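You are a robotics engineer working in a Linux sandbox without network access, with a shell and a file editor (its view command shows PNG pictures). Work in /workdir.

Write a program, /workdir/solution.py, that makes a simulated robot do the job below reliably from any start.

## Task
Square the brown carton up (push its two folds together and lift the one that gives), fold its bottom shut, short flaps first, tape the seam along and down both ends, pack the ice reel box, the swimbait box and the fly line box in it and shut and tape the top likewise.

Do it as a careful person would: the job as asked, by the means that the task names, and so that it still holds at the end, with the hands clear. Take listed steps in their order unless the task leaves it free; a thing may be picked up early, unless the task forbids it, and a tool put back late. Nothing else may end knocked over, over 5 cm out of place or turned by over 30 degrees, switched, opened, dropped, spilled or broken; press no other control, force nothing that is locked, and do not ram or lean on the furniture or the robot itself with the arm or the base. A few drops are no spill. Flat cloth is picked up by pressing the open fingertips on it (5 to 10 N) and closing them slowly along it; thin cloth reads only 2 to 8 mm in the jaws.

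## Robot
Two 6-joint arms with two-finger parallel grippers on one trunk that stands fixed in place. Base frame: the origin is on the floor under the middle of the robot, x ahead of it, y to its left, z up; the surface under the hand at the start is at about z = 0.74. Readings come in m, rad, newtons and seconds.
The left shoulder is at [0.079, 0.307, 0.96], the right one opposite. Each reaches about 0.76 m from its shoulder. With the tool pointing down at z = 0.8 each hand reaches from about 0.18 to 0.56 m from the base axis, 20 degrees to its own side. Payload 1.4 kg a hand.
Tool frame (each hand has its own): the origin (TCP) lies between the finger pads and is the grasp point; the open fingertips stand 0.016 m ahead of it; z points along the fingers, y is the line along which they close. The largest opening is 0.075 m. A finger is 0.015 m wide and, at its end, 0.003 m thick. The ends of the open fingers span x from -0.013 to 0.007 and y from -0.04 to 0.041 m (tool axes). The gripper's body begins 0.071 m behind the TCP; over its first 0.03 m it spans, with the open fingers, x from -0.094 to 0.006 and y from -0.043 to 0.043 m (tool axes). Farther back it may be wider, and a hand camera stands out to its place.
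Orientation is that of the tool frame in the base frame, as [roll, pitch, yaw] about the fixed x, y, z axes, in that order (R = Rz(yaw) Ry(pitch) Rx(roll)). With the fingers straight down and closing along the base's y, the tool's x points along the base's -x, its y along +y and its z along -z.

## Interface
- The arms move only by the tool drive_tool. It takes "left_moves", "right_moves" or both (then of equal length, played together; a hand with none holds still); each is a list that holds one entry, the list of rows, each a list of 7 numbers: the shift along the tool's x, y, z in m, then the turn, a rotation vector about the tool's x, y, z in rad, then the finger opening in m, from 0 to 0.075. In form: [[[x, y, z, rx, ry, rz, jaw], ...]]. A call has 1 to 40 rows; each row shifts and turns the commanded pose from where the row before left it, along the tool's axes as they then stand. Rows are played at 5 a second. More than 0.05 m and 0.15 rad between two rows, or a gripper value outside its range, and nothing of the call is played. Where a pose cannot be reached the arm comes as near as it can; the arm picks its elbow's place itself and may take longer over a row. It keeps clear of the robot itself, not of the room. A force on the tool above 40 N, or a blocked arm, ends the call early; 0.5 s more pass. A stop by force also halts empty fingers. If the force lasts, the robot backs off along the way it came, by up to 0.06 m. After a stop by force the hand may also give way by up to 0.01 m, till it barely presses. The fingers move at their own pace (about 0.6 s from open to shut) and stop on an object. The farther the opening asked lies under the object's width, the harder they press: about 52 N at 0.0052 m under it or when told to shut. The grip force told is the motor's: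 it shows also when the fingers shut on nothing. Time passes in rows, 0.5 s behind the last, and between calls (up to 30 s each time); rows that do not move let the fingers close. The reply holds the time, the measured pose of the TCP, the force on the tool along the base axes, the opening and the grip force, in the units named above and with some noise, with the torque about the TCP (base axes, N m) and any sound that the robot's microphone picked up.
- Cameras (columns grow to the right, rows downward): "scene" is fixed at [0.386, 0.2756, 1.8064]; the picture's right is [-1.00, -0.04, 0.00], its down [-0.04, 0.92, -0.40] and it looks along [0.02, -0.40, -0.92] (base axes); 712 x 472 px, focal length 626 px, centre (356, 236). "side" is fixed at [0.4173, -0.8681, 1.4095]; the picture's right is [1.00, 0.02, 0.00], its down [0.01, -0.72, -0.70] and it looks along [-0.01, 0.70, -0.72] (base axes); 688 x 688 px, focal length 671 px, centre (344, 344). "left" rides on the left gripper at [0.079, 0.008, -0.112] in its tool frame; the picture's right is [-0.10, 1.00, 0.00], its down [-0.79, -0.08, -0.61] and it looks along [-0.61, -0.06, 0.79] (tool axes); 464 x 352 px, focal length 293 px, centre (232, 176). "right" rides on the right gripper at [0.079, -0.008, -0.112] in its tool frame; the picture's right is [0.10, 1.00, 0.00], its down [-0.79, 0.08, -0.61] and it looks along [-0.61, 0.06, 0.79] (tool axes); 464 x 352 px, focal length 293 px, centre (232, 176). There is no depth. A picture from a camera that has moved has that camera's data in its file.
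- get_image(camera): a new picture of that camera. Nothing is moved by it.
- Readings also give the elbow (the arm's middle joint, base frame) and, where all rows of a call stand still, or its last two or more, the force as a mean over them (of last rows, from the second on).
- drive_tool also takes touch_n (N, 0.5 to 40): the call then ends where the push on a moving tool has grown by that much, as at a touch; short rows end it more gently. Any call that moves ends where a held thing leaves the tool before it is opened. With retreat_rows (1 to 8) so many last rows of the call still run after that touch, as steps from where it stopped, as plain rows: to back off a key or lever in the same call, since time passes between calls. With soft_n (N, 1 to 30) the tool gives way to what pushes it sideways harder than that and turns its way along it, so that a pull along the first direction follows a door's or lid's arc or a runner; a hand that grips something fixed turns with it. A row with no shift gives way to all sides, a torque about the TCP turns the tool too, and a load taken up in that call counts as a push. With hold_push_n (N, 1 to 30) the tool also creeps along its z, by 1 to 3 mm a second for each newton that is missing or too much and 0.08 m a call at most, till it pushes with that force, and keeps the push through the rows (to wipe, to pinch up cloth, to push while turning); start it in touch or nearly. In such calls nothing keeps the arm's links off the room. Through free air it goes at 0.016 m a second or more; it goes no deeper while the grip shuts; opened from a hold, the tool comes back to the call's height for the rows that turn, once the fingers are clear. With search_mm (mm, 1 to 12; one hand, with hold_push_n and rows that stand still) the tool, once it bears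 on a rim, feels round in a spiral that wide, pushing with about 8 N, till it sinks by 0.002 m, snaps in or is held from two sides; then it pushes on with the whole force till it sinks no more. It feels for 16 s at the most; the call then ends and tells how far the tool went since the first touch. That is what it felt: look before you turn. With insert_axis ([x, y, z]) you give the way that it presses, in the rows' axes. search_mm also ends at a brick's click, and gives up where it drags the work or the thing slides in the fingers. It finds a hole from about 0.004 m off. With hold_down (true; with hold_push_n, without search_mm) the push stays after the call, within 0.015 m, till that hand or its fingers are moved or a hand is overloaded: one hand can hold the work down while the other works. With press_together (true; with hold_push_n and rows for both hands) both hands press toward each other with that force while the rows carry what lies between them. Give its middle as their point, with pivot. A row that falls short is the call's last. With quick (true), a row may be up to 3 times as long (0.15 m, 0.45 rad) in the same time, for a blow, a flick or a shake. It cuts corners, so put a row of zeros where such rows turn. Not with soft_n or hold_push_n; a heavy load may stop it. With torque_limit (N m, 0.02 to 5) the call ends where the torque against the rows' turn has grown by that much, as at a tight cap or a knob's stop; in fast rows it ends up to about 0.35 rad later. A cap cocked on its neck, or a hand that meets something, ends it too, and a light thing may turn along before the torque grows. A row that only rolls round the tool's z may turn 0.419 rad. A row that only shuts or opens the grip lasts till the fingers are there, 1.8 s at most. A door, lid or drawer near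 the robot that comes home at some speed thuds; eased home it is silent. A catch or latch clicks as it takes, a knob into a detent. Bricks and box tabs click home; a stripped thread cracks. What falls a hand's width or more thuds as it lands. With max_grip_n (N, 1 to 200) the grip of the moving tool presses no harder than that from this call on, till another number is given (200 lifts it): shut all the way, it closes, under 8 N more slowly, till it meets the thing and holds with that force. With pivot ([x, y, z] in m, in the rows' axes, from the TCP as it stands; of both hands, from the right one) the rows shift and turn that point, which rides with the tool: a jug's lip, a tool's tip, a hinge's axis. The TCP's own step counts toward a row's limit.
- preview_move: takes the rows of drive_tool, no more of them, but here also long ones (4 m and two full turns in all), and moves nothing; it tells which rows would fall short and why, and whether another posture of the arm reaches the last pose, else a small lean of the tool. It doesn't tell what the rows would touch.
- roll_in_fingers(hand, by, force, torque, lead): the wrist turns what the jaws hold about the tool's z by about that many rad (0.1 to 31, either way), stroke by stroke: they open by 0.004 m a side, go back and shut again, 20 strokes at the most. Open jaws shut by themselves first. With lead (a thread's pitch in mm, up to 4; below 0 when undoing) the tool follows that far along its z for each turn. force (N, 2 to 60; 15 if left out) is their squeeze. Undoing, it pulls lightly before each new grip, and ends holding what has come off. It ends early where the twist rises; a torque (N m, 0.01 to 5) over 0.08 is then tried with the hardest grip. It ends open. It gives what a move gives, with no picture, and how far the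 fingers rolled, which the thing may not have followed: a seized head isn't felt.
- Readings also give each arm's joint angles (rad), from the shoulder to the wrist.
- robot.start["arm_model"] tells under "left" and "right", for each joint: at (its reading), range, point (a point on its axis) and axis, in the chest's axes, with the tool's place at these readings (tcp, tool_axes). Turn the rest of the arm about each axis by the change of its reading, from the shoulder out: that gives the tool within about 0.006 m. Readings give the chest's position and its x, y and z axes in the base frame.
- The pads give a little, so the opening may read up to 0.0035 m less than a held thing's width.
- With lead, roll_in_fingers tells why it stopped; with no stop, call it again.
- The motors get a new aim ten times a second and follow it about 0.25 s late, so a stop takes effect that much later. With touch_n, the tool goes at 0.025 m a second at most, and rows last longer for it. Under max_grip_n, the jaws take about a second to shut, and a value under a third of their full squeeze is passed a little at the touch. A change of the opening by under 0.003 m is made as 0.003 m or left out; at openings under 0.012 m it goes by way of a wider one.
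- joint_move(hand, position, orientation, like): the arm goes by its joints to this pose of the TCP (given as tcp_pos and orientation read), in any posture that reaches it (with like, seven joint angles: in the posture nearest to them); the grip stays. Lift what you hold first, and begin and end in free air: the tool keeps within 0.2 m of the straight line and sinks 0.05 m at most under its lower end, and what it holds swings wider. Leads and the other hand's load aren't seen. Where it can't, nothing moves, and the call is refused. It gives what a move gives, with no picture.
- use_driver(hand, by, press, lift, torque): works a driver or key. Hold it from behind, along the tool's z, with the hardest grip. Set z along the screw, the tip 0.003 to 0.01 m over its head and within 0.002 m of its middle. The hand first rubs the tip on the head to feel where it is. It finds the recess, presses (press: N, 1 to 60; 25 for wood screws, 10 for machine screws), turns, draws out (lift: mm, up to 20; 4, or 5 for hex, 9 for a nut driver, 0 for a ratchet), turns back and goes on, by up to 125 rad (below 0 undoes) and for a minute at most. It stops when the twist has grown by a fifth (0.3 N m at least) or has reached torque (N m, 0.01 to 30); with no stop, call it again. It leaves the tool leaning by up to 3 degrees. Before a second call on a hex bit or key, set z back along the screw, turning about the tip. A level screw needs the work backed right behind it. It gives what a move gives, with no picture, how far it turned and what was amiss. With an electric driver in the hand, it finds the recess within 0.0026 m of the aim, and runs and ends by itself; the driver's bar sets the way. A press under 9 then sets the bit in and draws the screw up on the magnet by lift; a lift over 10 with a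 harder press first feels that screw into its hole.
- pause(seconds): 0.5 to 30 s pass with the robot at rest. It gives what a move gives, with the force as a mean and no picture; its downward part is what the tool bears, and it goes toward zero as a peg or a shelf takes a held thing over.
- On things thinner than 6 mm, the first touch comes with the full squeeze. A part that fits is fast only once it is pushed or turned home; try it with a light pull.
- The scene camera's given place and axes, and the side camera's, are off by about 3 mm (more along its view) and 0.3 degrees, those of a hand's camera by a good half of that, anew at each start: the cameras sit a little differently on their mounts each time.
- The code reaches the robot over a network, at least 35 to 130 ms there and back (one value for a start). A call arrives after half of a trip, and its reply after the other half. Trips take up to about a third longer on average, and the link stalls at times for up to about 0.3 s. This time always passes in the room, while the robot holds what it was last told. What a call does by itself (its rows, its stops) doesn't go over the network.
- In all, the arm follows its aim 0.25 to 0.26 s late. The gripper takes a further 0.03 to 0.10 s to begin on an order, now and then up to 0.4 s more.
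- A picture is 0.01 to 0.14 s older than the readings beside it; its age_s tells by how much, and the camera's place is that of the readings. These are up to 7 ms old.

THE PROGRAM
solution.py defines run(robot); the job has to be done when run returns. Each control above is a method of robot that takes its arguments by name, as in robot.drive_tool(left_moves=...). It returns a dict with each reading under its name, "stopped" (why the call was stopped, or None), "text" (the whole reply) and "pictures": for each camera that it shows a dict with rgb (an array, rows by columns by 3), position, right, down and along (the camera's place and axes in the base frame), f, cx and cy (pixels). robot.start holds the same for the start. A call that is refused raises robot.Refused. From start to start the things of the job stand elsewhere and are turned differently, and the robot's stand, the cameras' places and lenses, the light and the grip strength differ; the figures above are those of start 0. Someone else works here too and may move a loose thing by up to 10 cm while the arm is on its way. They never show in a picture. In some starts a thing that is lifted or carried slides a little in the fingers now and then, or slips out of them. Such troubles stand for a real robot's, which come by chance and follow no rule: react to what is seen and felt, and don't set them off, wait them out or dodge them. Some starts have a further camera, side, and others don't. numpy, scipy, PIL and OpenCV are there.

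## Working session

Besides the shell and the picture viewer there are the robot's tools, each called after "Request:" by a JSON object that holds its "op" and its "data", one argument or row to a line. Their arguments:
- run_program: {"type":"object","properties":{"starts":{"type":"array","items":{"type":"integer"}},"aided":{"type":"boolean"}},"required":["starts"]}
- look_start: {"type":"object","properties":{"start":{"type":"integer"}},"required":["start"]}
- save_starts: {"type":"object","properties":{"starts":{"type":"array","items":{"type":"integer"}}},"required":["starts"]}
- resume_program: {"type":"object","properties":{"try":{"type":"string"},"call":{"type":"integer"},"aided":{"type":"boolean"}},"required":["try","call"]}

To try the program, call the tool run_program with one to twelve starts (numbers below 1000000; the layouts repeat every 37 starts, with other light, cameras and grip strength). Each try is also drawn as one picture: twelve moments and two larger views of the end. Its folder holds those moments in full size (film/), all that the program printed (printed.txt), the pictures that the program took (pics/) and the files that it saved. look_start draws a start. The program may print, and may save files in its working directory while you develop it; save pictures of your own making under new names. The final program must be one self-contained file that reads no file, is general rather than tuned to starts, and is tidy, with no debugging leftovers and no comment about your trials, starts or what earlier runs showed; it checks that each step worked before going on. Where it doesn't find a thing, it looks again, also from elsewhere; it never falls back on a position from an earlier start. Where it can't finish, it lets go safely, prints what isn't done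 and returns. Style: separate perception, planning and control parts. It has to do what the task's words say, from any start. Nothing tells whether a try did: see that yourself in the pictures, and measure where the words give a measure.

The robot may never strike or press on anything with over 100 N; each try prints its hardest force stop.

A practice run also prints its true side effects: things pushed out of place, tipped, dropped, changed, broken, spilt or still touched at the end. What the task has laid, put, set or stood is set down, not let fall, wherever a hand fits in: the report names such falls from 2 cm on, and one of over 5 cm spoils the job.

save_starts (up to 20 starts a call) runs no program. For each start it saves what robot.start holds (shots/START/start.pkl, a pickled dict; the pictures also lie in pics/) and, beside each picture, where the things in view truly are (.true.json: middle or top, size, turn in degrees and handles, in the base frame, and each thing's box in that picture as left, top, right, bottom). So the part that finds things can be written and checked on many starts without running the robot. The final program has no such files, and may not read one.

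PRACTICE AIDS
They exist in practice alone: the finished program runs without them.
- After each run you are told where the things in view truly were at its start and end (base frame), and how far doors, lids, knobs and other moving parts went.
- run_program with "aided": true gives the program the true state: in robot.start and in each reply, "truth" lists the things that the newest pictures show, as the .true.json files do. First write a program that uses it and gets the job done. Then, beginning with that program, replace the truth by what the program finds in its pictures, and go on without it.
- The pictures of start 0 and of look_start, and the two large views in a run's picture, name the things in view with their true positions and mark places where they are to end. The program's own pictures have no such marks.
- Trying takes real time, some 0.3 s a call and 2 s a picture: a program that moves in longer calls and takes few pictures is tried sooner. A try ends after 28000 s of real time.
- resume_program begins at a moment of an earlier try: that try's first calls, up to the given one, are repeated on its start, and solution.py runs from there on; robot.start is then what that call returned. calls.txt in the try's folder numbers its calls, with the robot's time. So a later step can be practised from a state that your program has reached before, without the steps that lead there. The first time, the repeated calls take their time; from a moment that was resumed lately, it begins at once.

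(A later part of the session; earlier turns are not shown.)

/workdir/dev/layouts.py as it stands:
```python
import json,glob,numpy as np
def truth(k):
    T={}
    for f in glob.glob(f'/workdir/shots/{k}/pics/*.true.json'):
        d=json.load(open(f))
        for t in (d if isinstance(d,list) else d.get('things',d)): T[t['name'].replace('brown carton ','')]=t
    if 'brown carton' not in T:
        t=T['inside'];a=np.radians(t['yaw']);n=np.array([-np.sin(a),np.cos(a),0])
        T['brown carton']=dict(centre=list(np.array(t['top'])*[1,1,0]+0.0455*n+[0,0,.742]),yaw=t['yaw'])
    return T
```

```bash
cd /workdir; cat exp/sq6.py exp/sq7.py exp/sq8.py; cat runs/016_start0/printed.txt | cut -c1-160 | tail -5; python3 - <<'E'
import sys;sys.path.insert(0,'dev')
from layouts import truth
for k in range(37):
    T=truth(k);c=T['brown carton'];print(k,c['centre'][:2],c['yaw'],'|',*[(T[n]['centre'][:2],int(T[n]['yaw'])) if n in T else '-' for n in('ice reel box','swimbait box','fly line box','red tape gun','carton leaflet')])
E
```

```text
def run(robot):
    L=Lab(robot);L.state()
    first=True
    for tl,tr,hr in((35,20,0.008),(35,20,0.0065),(35,20,0.0095)):
        o,u,n=flat(L)
        lf=o-0.11*u;hinge=o+0.11*u;rf=o+0.26*u
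        Rl=lean(u,tl,-n);Rr=lean(-u,tr,-n);pt=vec(-0.003,-np.sign(Rr[2,1])*0.0375,0.016)
        PL=lambda d,z:tip_pose(lf-d*u+z*Z,Rl)
        PR=lambda d,z:pt_pose(rf+d*u+z*Z,Rr,pt)
        L.go(left=[PL(.02,.03+.08*first),PL(.02,.02)],right=[PR(.015,.03+.08*first),PR(.015,.02)],lj=0,rj=0.075)
        L.go(left=PL(.02,-.005),right=PR(.015,-.003),v=0.04,tag='down')
        zl=apply(L.at('left'),TIP)[2]-.74;zr=apply(L.at('right'),pt)[2]-.74;print('---',tl,tr,hr,zl,zr)
        first=False
        L.go(left=[PL(.02,zl+.001),PL(.004,zl+.001),push('left',PL(.004,zl),-8*Z)],right=PR(.015,zr+hr),v=0.04)
        for F,up in ((0,0),(4,0),(14,0.0),(26,0.0),(26,0.004),(26,0.010),(4,0.003)):
            T=PR(-.006,zr+hr+up)
            r=L.go(left=push('left',PL(.004,zl),0.85*F*u-8*Z),right=push('right',T,-F*u,apply(T,pt)),v=0.04)
            print(F,up,r['left_contact_force'],r['right_contact_force'],apply(L.at('left'),TIP),apply(L.at('right'),pt),L.T['left wall']['now'],L.T['brown carton']['centre'],L.T['back wall']['pivot'][2])
            if r['stopped']:return
            if up==0.004:L.img('left','right')
            if L.T['left wall']['now']>5: L.img('left','right','side');return
        L.go(left=PL(.02,.01),right=PR(.015,.02),v=0.04)
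def run(robot):
    L=Lab(robot)
    tl,tr,hr=35,20,0.008
    o,u,n=flat(L)
    lf=o-0.11*u;hinge=o+0.11*u;rf=o+0.26*u
    Rl=lean(u,tl,-n);Rr=lean(-u,tr,-n);pt=vec(-0.003,-np.sign(Rr[2,1])*0.0375,0.016)
    PL=lambda d,z:tip_pose(lf-d*u+z*Z,Rl)
    PR=lambda d,z:pt_pose(rf+d*u+z*Z,Rr,pt)
    L.go(left=[PL(.02,.11),PL(.02,.02)],right=[PR(.015,.11),PR(.015,.02)],lj=0,rj=0.075)
    L.go(left=PL(.02,-.005),right=PR(.015,-.003),v=0.04)
    zl=apply(L.at('left'),TIP)[2]-.74;zr=apply(L.at('right'),pt)[2]-.74
    L.go(left=[PL(.02,zl+.001),PL(.004,zl+.001),push('left',PL(.004,zl),-8*Z)],right=PR(.015,zr+hr),v=0.04)
    def arc(a,F):
        T=PR(-.006-0.15*(1-np.cos(a*DEG)),zr+hr-.005+0.15*np.sin(a*DEG));d=unit(lf-apply(T,pt))
        return push('left',PL(.004,zl),0.85*F*u-8*Z),push('right',T,F*d,apply(T,pt))
    def go(seq,tag):
        P=[arc(*s) for s in seq];L.go(left=[p[0] for p in P],right=[p[1] for p in P],v=0.05,tag=tag)
    go([(2,0),(2,4),(2,26)],'sq')
    go([(6,26),(10,14),(15,6)],'15')
    go([(22,4),(30,2)],'30')
    go([(40,1),(50,0)],'50')
    go([(60,0),(70,0)],'70')
    go([(80,0),(90,0)],'90');L.img('side')
    go([(100,0)],'100');L.img('side')
    go([(90,0),(80,0),(70,0)],'70')
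    go([(60,0),(50,0)],'50')
    L.go(right=shifted(L.cmd['right'],0.05*u+0.03*Z),tag='off')
    for i in range(2):L.take(robot.pause(seconds=5));L.state()
    L.img('side')
def run(robot):
    L=Lab(robot)
    o,u,n=flat(L);hinge=o+0.11*u+0.0035*Z
    L.state()
    Rr=lean(-u,20,-n);pt=vec(-0.003,-np.sign(Rr[2,1])*0.0375,0.016)
    def arc(a,dz):
        c=hinge+0.15*(np.cos(a*DEG)*u+np.sin(a*DEG)*Z)
        return pt_pose(c-0.002*u-dz*Z,Rr,pt)
    L.go(right=arc(88,0.028),v=0.04,tag='press')
    L.go(left=[shifted(L.at('left'),-0.01*u+0.01*Z),shifted(L.at('left'),-0.12*u+0.2*Z-0.08*n)],tag='left off')
    Rr=lean(-u,8,-n)
    for a in(100,115,130,145):
        L.go(right=[arc(a-7,0.012),arc(a,0.012)],v=0.04,tag=f'a{a}')
    L.img('side')
    L.go(right=[arc(a,0.010) for a in(135,120,105)],v=0.04,tag='105')
    L.go(right=[arc(a,0.008) for a in(95,85)],v=0.04,tag='85')
    L.go(right=shifted(L.cmd['right'],0.05*u+0.03*Z),v=0.04,tag='off')
    L.go(right=shifted(L.cmd['right'],0.05*u+0.0*Z),v=0.04,tag='off')
    for i in range(2):L.take(robot.pause(seconds=5));L.state()
    L.img('side')
0 [0.421, -0.241] -97.0 | ([0.646, 0.127], -164) ([0.503, 0.061], -95) ([0.344, -0.005], 53) - -
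1 [0.393, -0.163] -74.0 | ([0.383, 0.038], 133) ([0.361, 0.17], 70) ([0.556, 0.131], 63) - -
2 [0.327, -0.194] -59.0 | ([0.359, 0.145], -146) ([0.218, 0.112], -65) ([0.562, 0.115], -133) - -
3 [0.522, -0.019] -105.0 | ([0.389, 0.238], 14) ([0.551, 0.292], -155) ([0.743, 0.189], 152) - -
4 [0.342, -0.228] -72.0 | ([0.275, -0.032], 180) ([0.41, 0.169], -56) ([0.445, 0.015], 175) - -
5 [0.411, -0.037] -76.0 | ([0.404, 0.22], -75) ([0.392, 0.356], 152) ([0.561, 0.262], 23) - -
6 [0.513, -0.082] -70.0 | ([0.385, 0.119], -17) ([0.479, 0.261], 169) ([0.648, 0.121], -174) - -
7 [np.float64(0.3142765934236723), np.float64(-0.2189690746171563)] -47.0 | ([0.281, 0.12], 81) ([0.391, 0.06], -91) ([0.483, 0.015], 31) ([0.364, -0.596], 10) -
8 [0.554, -0.214] -93.0 | ([0.379, 0.043], 153) ([0.533, 0.08], 137) ([0.67, 0.115], 119) ([0.514, -0.546], 10) -
9 [0.477, -0.096] -111.0 | ([0.335, 0.179], -136) ([0.46, 0.145], -95) ([0.587, 0.093], -47) - -
10 [np.float64(0.4894779094056227), np.float64(-0.18430574170431116)] -111.0 | ([0.396, 0.038], 149) ([0.576, 0.131], -10) ([0.527, 0.005], 15) ([0.464, -0.546], 10) -
11 [0.394, -0.026] -102.0 | ([0.506, 0.219], -69) ([0.316, 0.266], -179) ([0.603, 0.153], 104) - -
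12 [np.float64(0.4598102732440601), np.float64(-0.23025577102069247)] -54.0 | ([0.444, -0.024], 14) ([0.473, 0.074], 161) ([0.664, -0.047], 0) ([0.514, -0.596], 10) -
13 [0.276, -0.104] -73.0 | ([0.213, 0.13], -167) ([0.317, 0.164], 105) ([0.433, 0.229], -36) - -
14 [0.372, -0.064] -92.0 | ([0.549, 0.236], -57) ([0.433, 0.18], 68) ([0.56, 0.12], 0) - -
15 [np.float64(0.39049999999999996), np.float64(-0.045)] -90.0 | ([0.463, 0.122], -85) ([0.456, 0.289], -173) ([0.561, 0.193], -163) ([0.414, -0.446], 10) -
16 [np.float64(0.49950571583338815), np.float64(-0.12554001806779194)] -78.0 | ([0.498, 0.075], -73) ([0.624, 0.073], -47) ([0.571, 0.24], -104) - -
17 [0.311, -0.114] -69.0 | ([0.282, 0.111], 175) ([0.321, 0.254], -82) ([0.443, 0.109], 125) - -
18 [0.49, 0.066] -106.0 | ([0.317, 0.181], -147) ([0.49, 0.278], -155) ([0.635, 0.219], -172) - -
19 [np.float64(0.5240344137049816), np.float64(-0.014326858763174424)] 175.0 | ([0.385, 0.248], -47) ([0.501, 0.204], -113) ([0.616, 0.187], 130) - -
20 [0.45, -0.042] -69.0 | ([0.36, 0.321], 58) ([0.4, 0.188], 105) ([0.543, 0.208], 125) ([0.414, -0.396], 10) -
21 [np.float64(0.37450571583338815), np.float64(-0.18854001806779194)] -78.0 | ([0.36, 0.138], -50) ([0.523, 0.118], -87) ([0.596, -0.004], 175) ([0.464, -0.546], 10) -
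22 [0.387, -0.055] -68.0 | ([0.411, 0.157], -82) ([0.596, 0.135], -114) ([0.534, 0.308], -68) - -
23 [0.44, -0.095] -90.0 | ([0.359, 0.189], 97) ([0.571, 0.227], -9) ([0.593, 0.119], 122) - -
24 [0.405, -0.07] -98.0 | ([0.431, 0.128], 173) ([0.524, 0.296], 167) ([0.589, 0.112], -52) ([0.464, -0.446], 10) -
25 [0.331, -0.094] -71.0 | ([0.379, 0.107], -167) ([0.554, 0.142], 85) ([0.411, 0.234], -142) ([0.414, -0.496], 10) ([0.763, -0.113], -96)
26 [0.41, -0.18] -101.0 | ([0.309, 0.175], 73) ([0.257, -0.04], -105) ([0.534, 0.068], 28) - -
27 [0.353, -0.176] -71.0 | ([0.3, 0.076], 117) ([0.458, 0.057], 52) ([0.409, 0.209], -147) - -
28 [0.307, -0.014] -86.0 | ([0.363, 0.247], -10) ([0.582, 0.224], -98) ([0.471, 0.29], 97) ([0.414, -0.396], 10) -
29 [np.float64(0.5244376438313331), np.float64(-0.17061871399094602)] -87.0 | ([0.404, 0.059], -111) ([0.574, 0.136], -4) ([0.66, 0.001], 163) - -
30 [0.417, -0.142] -68.0 | ([0.37, 0.036], -176) ([0.33, 0.151], 127) ([0.546, 0.108], 106) - -
31 [0.325, -0.199] -74.0 | ([0.233, 0.033], -143) ([0.34, 0.032], -101) ([0.454, 0.037], -77) ([0.364, -0.596], 10) ([0.656, -0.162], -98)
32 [0.299, -0.189] -76.0 | ([0.257, 0.108], -31) ([0.437, 0.033], -17) ([0.391, 0.136], -99) - -
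33 [0.41, -0.089] -74.0 | ([0.363, 0.174], 144) ([0.467, 0.174], -87) ([0.579, 0.172], -174) - -
34 [0.462, -0.18] -80.0 | ([0.438, 0.042], -73) ([0.539, 0.193], 119) ([0.695, 0.133], 84) - -
35 [np.float64(0.5287374071651935), np.float64(-0.22054149968967346)] -106.0 | ([0.439, -0.015], -160) ([0.505, 0.137], -147) ([0.573, 0.009], 54) ([0.464, -0.596], 10) -
36 [0.43, -0.064] -75.0 | ([0.418, 0.186], -138) ([0.613, 0.108], 31) ([0.633, 0.247], 118) - -
```

```bash
cd /workdir; ls; ls src dev exp; wc -l src/* dev/*.py exp/*.py
```

```text
dev
exp
pics
runs
shots
solution.py
src
start0
v
dev:
cal1.py
cal2.py
crop.py
dry.py
fake.py
fitarm.py
handview.py
lab.py
last.sh
layouts.py
leaf.py
mk.sh
mont.py
nose.py
rect.py
st1.py
st2.py
st3.py
sum.py
sum2.py
tail.py
vis.py

exp:
c1.py
f1.py
f2.py
f3.py
f4.py
f5.py
f6.py
f7.py
f8.py
f9.py
g1.py
g2.py
m1.py
p1.py
r1.py
sq1.py
sq2.py
sq3.py
sq4.py
sq5.py
sq6.py
sq7.py
sq8.py
t1.py
t2.py
t3.py
t4.py
t5.py
t6.py
t7.py

src:
10_geometry.py
20_arm.py
22_shapes.py
25_clearance.py
30_vision.py
   118 src/10_geometry.py
    88 src/20_arm.py
    86 src/22_shapes.py
   104 src/25_clearance.py
   152 src/30_vision.py
    17 dev/cal1.py
    23 dev/cal2.py
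     8 dev/crop.py
    20 dev/dry.py
    24 dev/fake.py
     9 dev/fitarm.py
    19 dev/handview.py
   368 dev/lab.py
    10 dev/layouts.py
     9 dev/leaf.py
    15 dev/mont.py
    32 dev/nose.py
    22 dev/rect.py
    25 dev/st1.py
    12 dev/st2.py
    27 dev/st3.py
    12 dev/sum.py
    11 dev/sum2.py
     4 dev/tail.py
    27 dev/vis.py
    30 exp/c1.py
    26 exp/f1.py
    11 exp/f2.py
    14 exp/f3.py
    10 exp/f4.py
     9 exp/f5.py
    22 exp/f6.py
    17 exp/f7.py
    11 exp/f8.py
    14 exp/f9.py
    10 exp/g1.py
     4 exp/g2.py
    15 exp/m1.py
    21 exp/p1.py
     6 exp/r1.py
    21 exp/sq1.py
    24 exp/sq2.py
    23 exp/sq3.py
    21 exp/sq4.py
    24 exp/sq5.py
    22 exp/sq6.py
    29 exp/sq7.py
    20 exp/sq8.py
    14 exp/t1.py
    13 exp/t2.py
     8 exp/t3.py
     7 exp/t4.py
    10 exp/t5.py
    13 exp/t6.py
     7 exp/t7.py
  1718 total
```

```bash
cd /workdir; cat src/10_geometry.py src/20_arm.py src/22_shapes.py src/25_clearance.py
```

```text
import itertools

import cv2
import numpy as np
from scipy import ndimage, optimize
from scipy.spatial.transform import Rotation

# ----------------------------------------------------------------------------------------------
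# Geometry: poses are 4 x 4 matrices in the base frame (or stacks of them), lengths in m, angles in rad
# ----------------------------------------------------------------------------------------------

X, Y, Z = np.eye(3)
DEG = np.pi / 180
HANDS = ("left", "right")
SIDE = {"left": 1.0, "right": -1.0}
OTHER = {"left": "right", "right": "left"}


def vec(*values):
    return np.array(values, float)


def unit(v):
    return v / np.linalg.norm(v, axis=-1, keepdims=True)


def dot(a, b):
    return np.sum(a * b, axis=-1)


def cross(a, b):
    return a[..., [1, 2, 0]] * b[..., [2, 0, 1]] - a[..., [2, 0, 1]] * b[..., [1, 2, 0]]


def wrap(angle, period=2 * np.pi):
    return (angle + period / 2) % period - period / 2


def swung(first, second, angle):
    """The direction that lies so far from the first toward the second, which is square to it."""
    angle = np.asarray(angle)[..., None]
    return np.cos(angle) * first + np.sin(angle) * second


def heading(direction):
    return np.arctan2(direction[..., 1], direction[..., 0])


def rot(rotvec):
    rotvec = np.asarray(rotvec, float)
    if rotvec.ndim == 1:
        return cv2.Rodrigues(rotvec)[0]
    return Rotation.from_rotvec(rotvec.reshape(-1, 3)).as_matrix().reshape(rotvec.shape + (3,))


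def rotvec_of(matrix):
    return Rotation.from_matrix(matrix[:3, :3]).as_rotvec()


def pose(position=(0, 0, 0), axes=np.eye(3)):
    result = np.zeros(np.broadcast_shapes(np.shape(position)[:-1], axes.shape[:-2]) + (4, 4))
    result[..., :3, :3], result[..., :3, 3], result[..., 3, 3] = axes, position, 1
    return result


def upright(position, yaw):
    return pose(position, rot(np.asarray(yaw)[..., None] * Z))


def inverse(frame):
    axes = np.swapaxes(frame[..., :3, :3], -1, -2)
    return pose(-dot(axes, frame[..., None, :3, 3]), axes)


def apply(frame, points):
    """One point, or rows of points, carried from a frame (or from each of a stack) into its parent."""
    points = np.asarray(points, float)
    origin = frame[..., :3, 3] if points.ndim == 1 else frame[..., None, :3, 3]
    return points @ np.swapaxes(frame[..., :3, :3], -1, -2) + origin


def shifted(frame, by):
    return pose(frame[..., :3, 3] + by, frame[..., :3, :3])


def turned(frame, rotvec, about):
    return pose(about, rot(rotvec)) @ shifted(frame, -np.asarray(about))


def between(first, second, share):
    share = np.asarray(share)[..., None]
    turn = rotvec_of(first[:3, :3].T @ second[:3, :3])
    return pose(first[:3, 3] + share * (second[:3, 3] - first[:3, 3]), first[:3, :3] @ rot(share * turn))


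def gap(first, second):
    """Distance and angle between two poses."""
    cosine = (np.sum(first[..., :3, :3] * second[..., :3, :3], axis=(-1, -2)) - 1) / 2
    return np.linalg.norm(second[..., :3, 3] - first[..., :3, 3], axis=-1), np.arccos(np.clip(cosine, -1, 1))


def tool_axes(along, toward_camera):
    """Tool orientation with the fingers along one direction and the tool's x nearest to another."""
    y = unit(cross(along, toward_camera))
    z = np.broadcast_to(unit(along), y.shape)
    return np.stack([cross(y, z), y, z], axis=-1)


def placed(point, axes, at):
    """The pose with these axes that brings one of its own points to a place."""
    return pose(at - dot(axes, np.asarray(point)[..., None, :]), axes)


def grid(*ranges):
    """All combinations of the values, as one flat array for each range."""
    return [values.ravel() for values in np.meshgrid(*ranges, indexing="ij")]


# ----------------------------------------------------------------------------------------------
# The arm's kinematics
# ----------------------------------------------------------------------------------------------

ARM_BASE = {"left": vec(0.06, 0.3, 0.96), "right": vec(0.06, -0.3, 0.96)}
SHOULDER_OFFSET, UPPER_ARM, FOREARM, FOREARM_BEND, WRIST_LINK = 0.02, 0.264, 0.2522, 0.2403, 0.074
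WRIST_IN_TOOL = vec(-0.044, 0, -0.1663)
TIP = vec(-0.003, 0, 0.016)
JOINT_LOW = vec(-2.58, -1.535, 0.30, -1.535, -1.535, -2.059)
JOINT_HIGH = vec(2.58, 2.059, 3.054, 1.535, 1.535, 2.059)
SERVO_GIVE = 1 / vec(320, 400, 300, 15, 15, 15)
LINK_GIVE = vec(1.5, 1.7, 0.7, 8, 8, 8) / 1000
LINK_MASSES = vec(1.0, 1.0, 0.35, 0.35, 0.6)


def arm_posture(hand, tool):
    """Joint angles (yaw, shoulder, elbow, wrist pitch, wrist yaw, roll) and the arm's corner points."""
    centre = apply(tool, WRIST_IN_TOOL)
    yaw = heading(centre - ARM_BASE[hand])
    out = swung(X, Y, yaw)
    along = tool[..., :3, 2]
    pitch = np.arctan2(dot(along, out), along[..., 2]) % (2 * np.pi)
    link, axis = swung(Z, out, pitch), swung(Z, out, pitch - np.pi / 2)
    wrist_yaw = np.arctan2(dot(cross(link, along), axis), dot(link, along))
    roll = np.arctan2(dot(tool[..., :3, 1], axis), -dot(tool[..., :3, 0], axis))
    shoulder = ARM_BASE[hand] + SHOULDER_OFFSET * out
    wrist = centre - WRIST_LINK * link
    span = wrist - shoulder
    cosine = (dot(span, span) - UPPER_ARM ** 2 - FOREARM ** 2) / (2 * UPPER_ARM * FOREARM)
    bend = np.arccos(np.clip(cosine, -1, 1))
    lift = np.arctan2(dot(span, out), span[..., 2]) - np.arctan2(FOREARM * np.sin(bend),
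                                                                 UPPER_ARM + FOREARM * np.cos(bend))
    elbow = shoulder + UPPER_ARM * swung(Z, out, lift)
    bend = bend + FOREARM_BEND
    joints = [yaw, lift, bend - 2 * np.maximum(cosine - 1, 0), pitch - lift - bend, wrist_yaw, roll]
    return np.stack(joints, axis=-1), (shoulder, elbow, wrist, centre)


def reach_margin(hand, tool):
    """How far the nearest joint is from its end; below zero where the pose is out of reach."""
    joints = arm_posture(hand, tool)[0]
    return np.minimum(joints - JOINT_LOW, JOINT_HIGH - joints).min(axis=-1)


def arm_forward(hand, joints):
    """Tool pose for these joint angles, with a point on each joint's axis and the axes."""
    yaw, lift, bend, wrist_pitch, wrist_yaw, roll = np.moveaxis(joints, -1, 0)
    out = swung(X, Y, yaw)
    across = cross(Z, out)
    pitch = lift + bend + wrist_pitch
    link, axis = swung(Z, out, pitch), swung(Z, out, pitch - np.pi / 2)
    shoulder = ARM_BASE[hand] + SHOULDER_OFFSET * out
    elbow = shoulder + UPPER_ARM * swung(Z, out, lift)
    wrist = elbow + FOREARM * swung(Z, out, lift + bend - FOREARM_BEND)
    centre = wrist + WRIST_LINK * link
    along = swung(link, cross(axis, link), wrist_yaw)
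    axes = tool_axes(along, swung(-axis, cross(axis, along), roll))
    points = np.stack([shoulder - SHOULDER_OFFSET * out, shoulder, elbow, wrist, centre, centre], axis=-2)
    turns = np.stack([Z + 0 * out, across, across, across, axis, along], axis=-2)
    return placed(WRIST_IN_TOOL, axes, centre), points, turns


def joint_torques(hand, tool, force, point=TIP):
    _, points, turns = arm_forward(hand, arm_posture(hand, tool)[0])
    return dot(cross(turns, apply(tool, point)[..., None, :] - points), np.asarray(force)[..., None, :])


def bent(hand, tool, change):
    """The tool's pose after small changes of the joint angles."""
    return arm_forward(hand, arm_posture(hand, tool)[0] + change)[0]


def pressing(hand, tool, force, point=TIP):
    """The pose to command so that the soft arm holds the tool here while its point pushes with a force."""
    return bent(hand, tool, joint_torques(hand, tool, force, point) * (SERVO_GIVE + LINK_GIVE))


def sag(hand, tool):
    """How far the arm's own weight bends each joint, unseen by the motors."""
    _, points, turns = arm_forward(hand, arm_posture(hand, tool)[0])
    shoulder, elbow, wrist, centre = np.moveaxis(points, -2, 0)[1:5]
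    middles = [(shoulder + elbow) / 2, (elbow + wrist) / 2, 0.3 * wrist + 0.7 * centre, centre,
               apply(tool, (-0.044, 0, -0.09))]
    torques = sum(-9.81 * mass * cross(turns, middle[..., None, :] - points)[..., 2] * (np.arange(6) < link + 2)
                  for link, (mass, middle) in enumerate(zip(LINK_MASSES, middles)))
    return torques * LINK_GIVE


# ----------------------------------------------------------------------------------------------
# Shapes of the things. A carton's frame lies amid its walls, x along the seam, z toward the end at work
# ----------------------------------------------------------------------------------------------

TABLE = 0.74
BOARD, FLAP = 0.0035, 0.0764
INSIDE = vec(0.22, 0.15)
SHORT, LONG = (X, -X), (Y, -Y)
CORNERS = np.column_stack(grid(*[[-1, 1]] * 3))


class Block:
    """A box."""

    def __init__(self, frame, size):
        self.frame, self.half = frame, np.asarray(size, float) / 2

    def moved(self, frame):
        return Block(frame @ self.frame, 2 * self.half)

    def corners(self):
        return apply(self.frame, CORNERS * self.half)

    def distance(self, points):
        beyond = np.abs(apply(inverse(self.frame), points)) - self.half
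        return np.linalg.norm(np.maximum(beyond, 0), axis=-1) + np.minimum(beyond.max(axis=-1), 0)

    def balls(self, pitch=0.04):
        """Balls that fill the box, for when it is carried."""
        radius = min(self.half.min(), pitch / 2)
        ticks = [np.linspace(radius - h, h - radius, int(np.ceil(2 * (h - radius) / pitch)) + 1) for h in self.half]
        points = np.column_stack(grid(*ticks))
        return np.column_stack([apply(self.frame, points), np.full(len(points), radius)])


def moved(frame, blocks):
    return [block.moved(frame) for block in blocks]


def crease(side):
    """The middle of the upper crease of the wall that faces this way."""
    return side * (np.append(INSIDE, 0) + BOARD) / 2 + Z * (0.0467 if side[0] else 0.0506)


def span(side):
    return INSIDE[1] if side[0] else INSIDE[0]


def wall(side):
    return Block(pose(crease(side) * (1, 1, 0), np.column_stack([Z, cross(side, Z), side])),
                 (2 * crease(side)[2], span(side), BOARD))


def flap(side, angle, end=1):
    """A flap of the upper (1) or lower (-1) end; its x runs out from the crease and its z faces outward."""
    out, face = swung(end * Z, -side, angle), swung(side, end * Z, angle)
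    return Block(pose(crease(side) * (1, 1, end) + out * FLAP / 2, np.column_stack([out, cross(face, out), face])),
                 (FLAP, span(side) - 2 * BOARD, BOARD))


def carton(upper=(0, 0, 0, 0), lower=(0, 0, 0, 0), lean=0.0):
    """Walls and flaps. The angles are those of the short and then the long flaps; lean skews the walls."""
    hinge = -INSIDE[1] / 2 * Y
    top = turned(pose(), lean * Z, hinge)[:3, :3] @ (INSIDE[1] * Y) - INSIDE[1] * Y
    blocks = []
    for side, high, low in zip(SHORT + LONG, upper, lower):
        if side[0]:
            place = turned(pose(), lean * Z, hinge + side * INSIDE[0] / 2)
        else:
            place = pose(top * max(side[1], 0))
        blocks += moved(shifted(place, -top / 2), [wall(side), flap(side, high), flap(side, low, -1)])
    return blocks


def lying(place, opened):
    """Carton frame and lean where it lies on a long wall. The place's x runs to the fold that lifts."""
    height = BOARD + INSIDE[1] / 2 * np.sin(opened)
    frame = place @ pose(height * Z + INSIDE[1] / 2 * np.cos(opened) * X, np.column_stack([X, Z, -Y]))
    return frame, opened - np.pi / 2


def lying_carton(place, opened):
    frame, lean = lying(place, opened)
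    return moved(frame, carton(lean=lean))


# ----------------------------------------------------------------------------------------------
# Planning: clearance and free paths. Arms are sets of balls, obstacles are blocks
# ----------------------------------------------------------------------------------------------

OPEN = 0.075
FINGER_BALLS = np.array(
    [(x, 0.002, 0.012, 0.004) for x in (-0.009, 0.001)]
    + [(x, 0.003, -0.002, 0.005) for x in (-0.018, -0.008, 0.001)]
    + [(x, 0.005, -0.02, 0.007) for x in (-0.031, -0.016, -0.001)]
    + [(x, 0.008, -0.04, 0.009) for x in (-0.05, -0.027, -0.004)]
    + [(x, 0.011, -0.064, 0.012) for x in (-0.09, -0.062, -0.034, -0.006)])
PALM_BALLS = np.array(
    [(x, y, -0.083, 0.016) for x in (-0.082, -0.044, -0.008) for y in (-0.03, 0, 0.03)]
    + [(-0.044, 0, -0.11, 0.031), (-0.044, 0, -0.14, 0.031), (-0.085, 0, -0.11, 0.018)]
    + [(x, 0, -0.123, 0.009) for x in (0, 0.02, 0.04, 0.06)] + [(0.085, 0, -0.123, 0.018)])
LINK_RADII = vec(0.036, 0.036, 0.045, 0.04, 0.04, 0.04, 0.04, 0.05, 0.04, 0.04, 0.04)
TABLE_BLOCK = Block(pose((0.6, 0, TABLE - 0.25)), (1.0, 2.4, 0.5))
TRUNK = [Block(pose((0, 0, 0.83)), (0.32, 0.88, 0.07)), Block(pose((-0.02, 0, 1.3)), (0.09, 0.09, 1.0))]


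def with_radii(points, radii):
    return np.concatenate([points, np.broadcast_to(radii[:, None], points.shape[:-1] + (1,))], axis=-1)


def moved_balls(frame, balls):
    return with_radii(apply(frame, balls[:, :3]), balls[:, 3])


def finger_balls(opening):
    one = FINGER_BALLS + (0, opening / 2, 0, 0)
    return np.vstack([one, one * (1, -1, 1, 1)])


def body_balls(hand, tool):
    """The hand behind the fingers, the wrist and the arm."""
    joints, (shoulder, elbow, wrist, centre) = arm_posture(hand, tool)
    motor = centre + 0.035 * swung(Z, swung(X, Y, joints[..., 0]), joints[..., 1:4].sum(axis=-1) - np.pi / 2)
    links = [centre, motor] + [wrist + share * (elbow - wrist) for share in np.linspace(0, 1, 6)]
    links += [elbow + share * (shoulder - elbow) for share in (0.25, 0.5, 0.75)]
    return np.concatenate([moved_balls(tool, PALM_BALLS), with_radii(np.stack(links, axis=-2), LINK_RADII)], axis=-2)


def arm_balls(hand, tool, opening, load=None):
    balls = finger_balls(opening) if load is None else np.vstack([finger_balls(opening), load])
    return np.concatenate([moved_balls(tool, balls), body_balls(hand, tool)], axis=-2)


def clearance(balls, blocks):
    gaps = [(block.distance(balls[..., :3]) - balls[..., 3]).min(axis=-1) for block in blocks]
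    return np.min(gaps, axis=0) if gaps else np.ones(balls.shape[:-2])


def spacing(first, second):
    """Smallest gap between two sets of balls."""
    a, b = first[..., :3], second[..., :3]
    squares = dot(a, a)[..., None] + dot(b, b)[..., None, :] - 2 * a @ np.swapaxes(b, -1, -2)
    return (np.sqrt(np.abs(squares)) - first[..., 3, None] - second[..., None, :, 3]).min(axis=(-1, -2))


def joint_line(start, end, step=0.04):
    count = int(np.ceil(np.abs((end - start) * (1, 1, 1, 0.6, 0.5, 0.4)).max() / step)) + 1
    return np.linspace(start, end, count + 1)[1:]


def free_path(hand, start, goal, room, wanted=0.025, attempts=1500):
    """Tool poses along a way by the joints that keeps room(tools) over the wanted clearance, or None.

    Close to either end the way may be as tight as that end is.
    """
    ends = [np.clip(arm_posture(hand, tool)[0], JOINT_LOW + 0.02, JOINT_HIGH - 0.02) for tool in (start, goal)]
    tight = [(tool, room(tool) - 0.002) for tool in (start, goal)]

    def is_open(first, second):
        line = joint_line(first, second)
        tools = arm_forward(hand, line)[0]
        need = np.min([least + 0.15 * np.maximum(gap(tools, end)[0] - 0.01, 0) for end, least in tight], axis=0)
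        ahead = dot(apply(tools, WRIST_IN_TOOL) - ARM_BASE[hand], swung(X, Y, line[:, 0]))
        return np.all(room(tools) >= np.minimum(need, wanted)) and ahead.min() > 0.08

    random = np.random.default_rng(0)
    trees = [[[end]] for end in ends]
    way = ends if is_open(*ends) else None
    for attempt in range(attempts):
        if way is not None:
            break
        grown, other = trees[attempt % 2], trees[1 - attempt % 2]
        branch = grown[random.integers(len(grown))]
        step = random.normal(size=6) * (0.5, 0.5, 0.5, 1, 1, 1) - (0, 0.3, 0.2, 0, 0, 0)
        joints = np.clip(branch[-1] + step * random.choice([0.1, 0.3, 0.6]), JOINT_LOW + 0.08, JOINT_HIGH - 0.08)
        if is_open(branch[-1], joints):
            grown.append(branch + [joints])
            for twig in sorted(other, key=lambda b: np.linalg.norm(b[-1] - joints))[:2]:
                if way is None and is_open(joints, twig[-1]):
                    way = (grown[-1] + twig[::-1])[::1 - 2 * (attempt % 2)]
    if way is None:
        return None
    path, at = [], 0
    while at < len(way) - 1:
        to = next(k for k in range(len(way) - 1, at, -1) if k == at + 1 or is_open(way[at], way[k]))
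        path += list(arm_forward(hand, joint_line(way[at], way[to]))[0])
        at = to
    return path + [goal]
```

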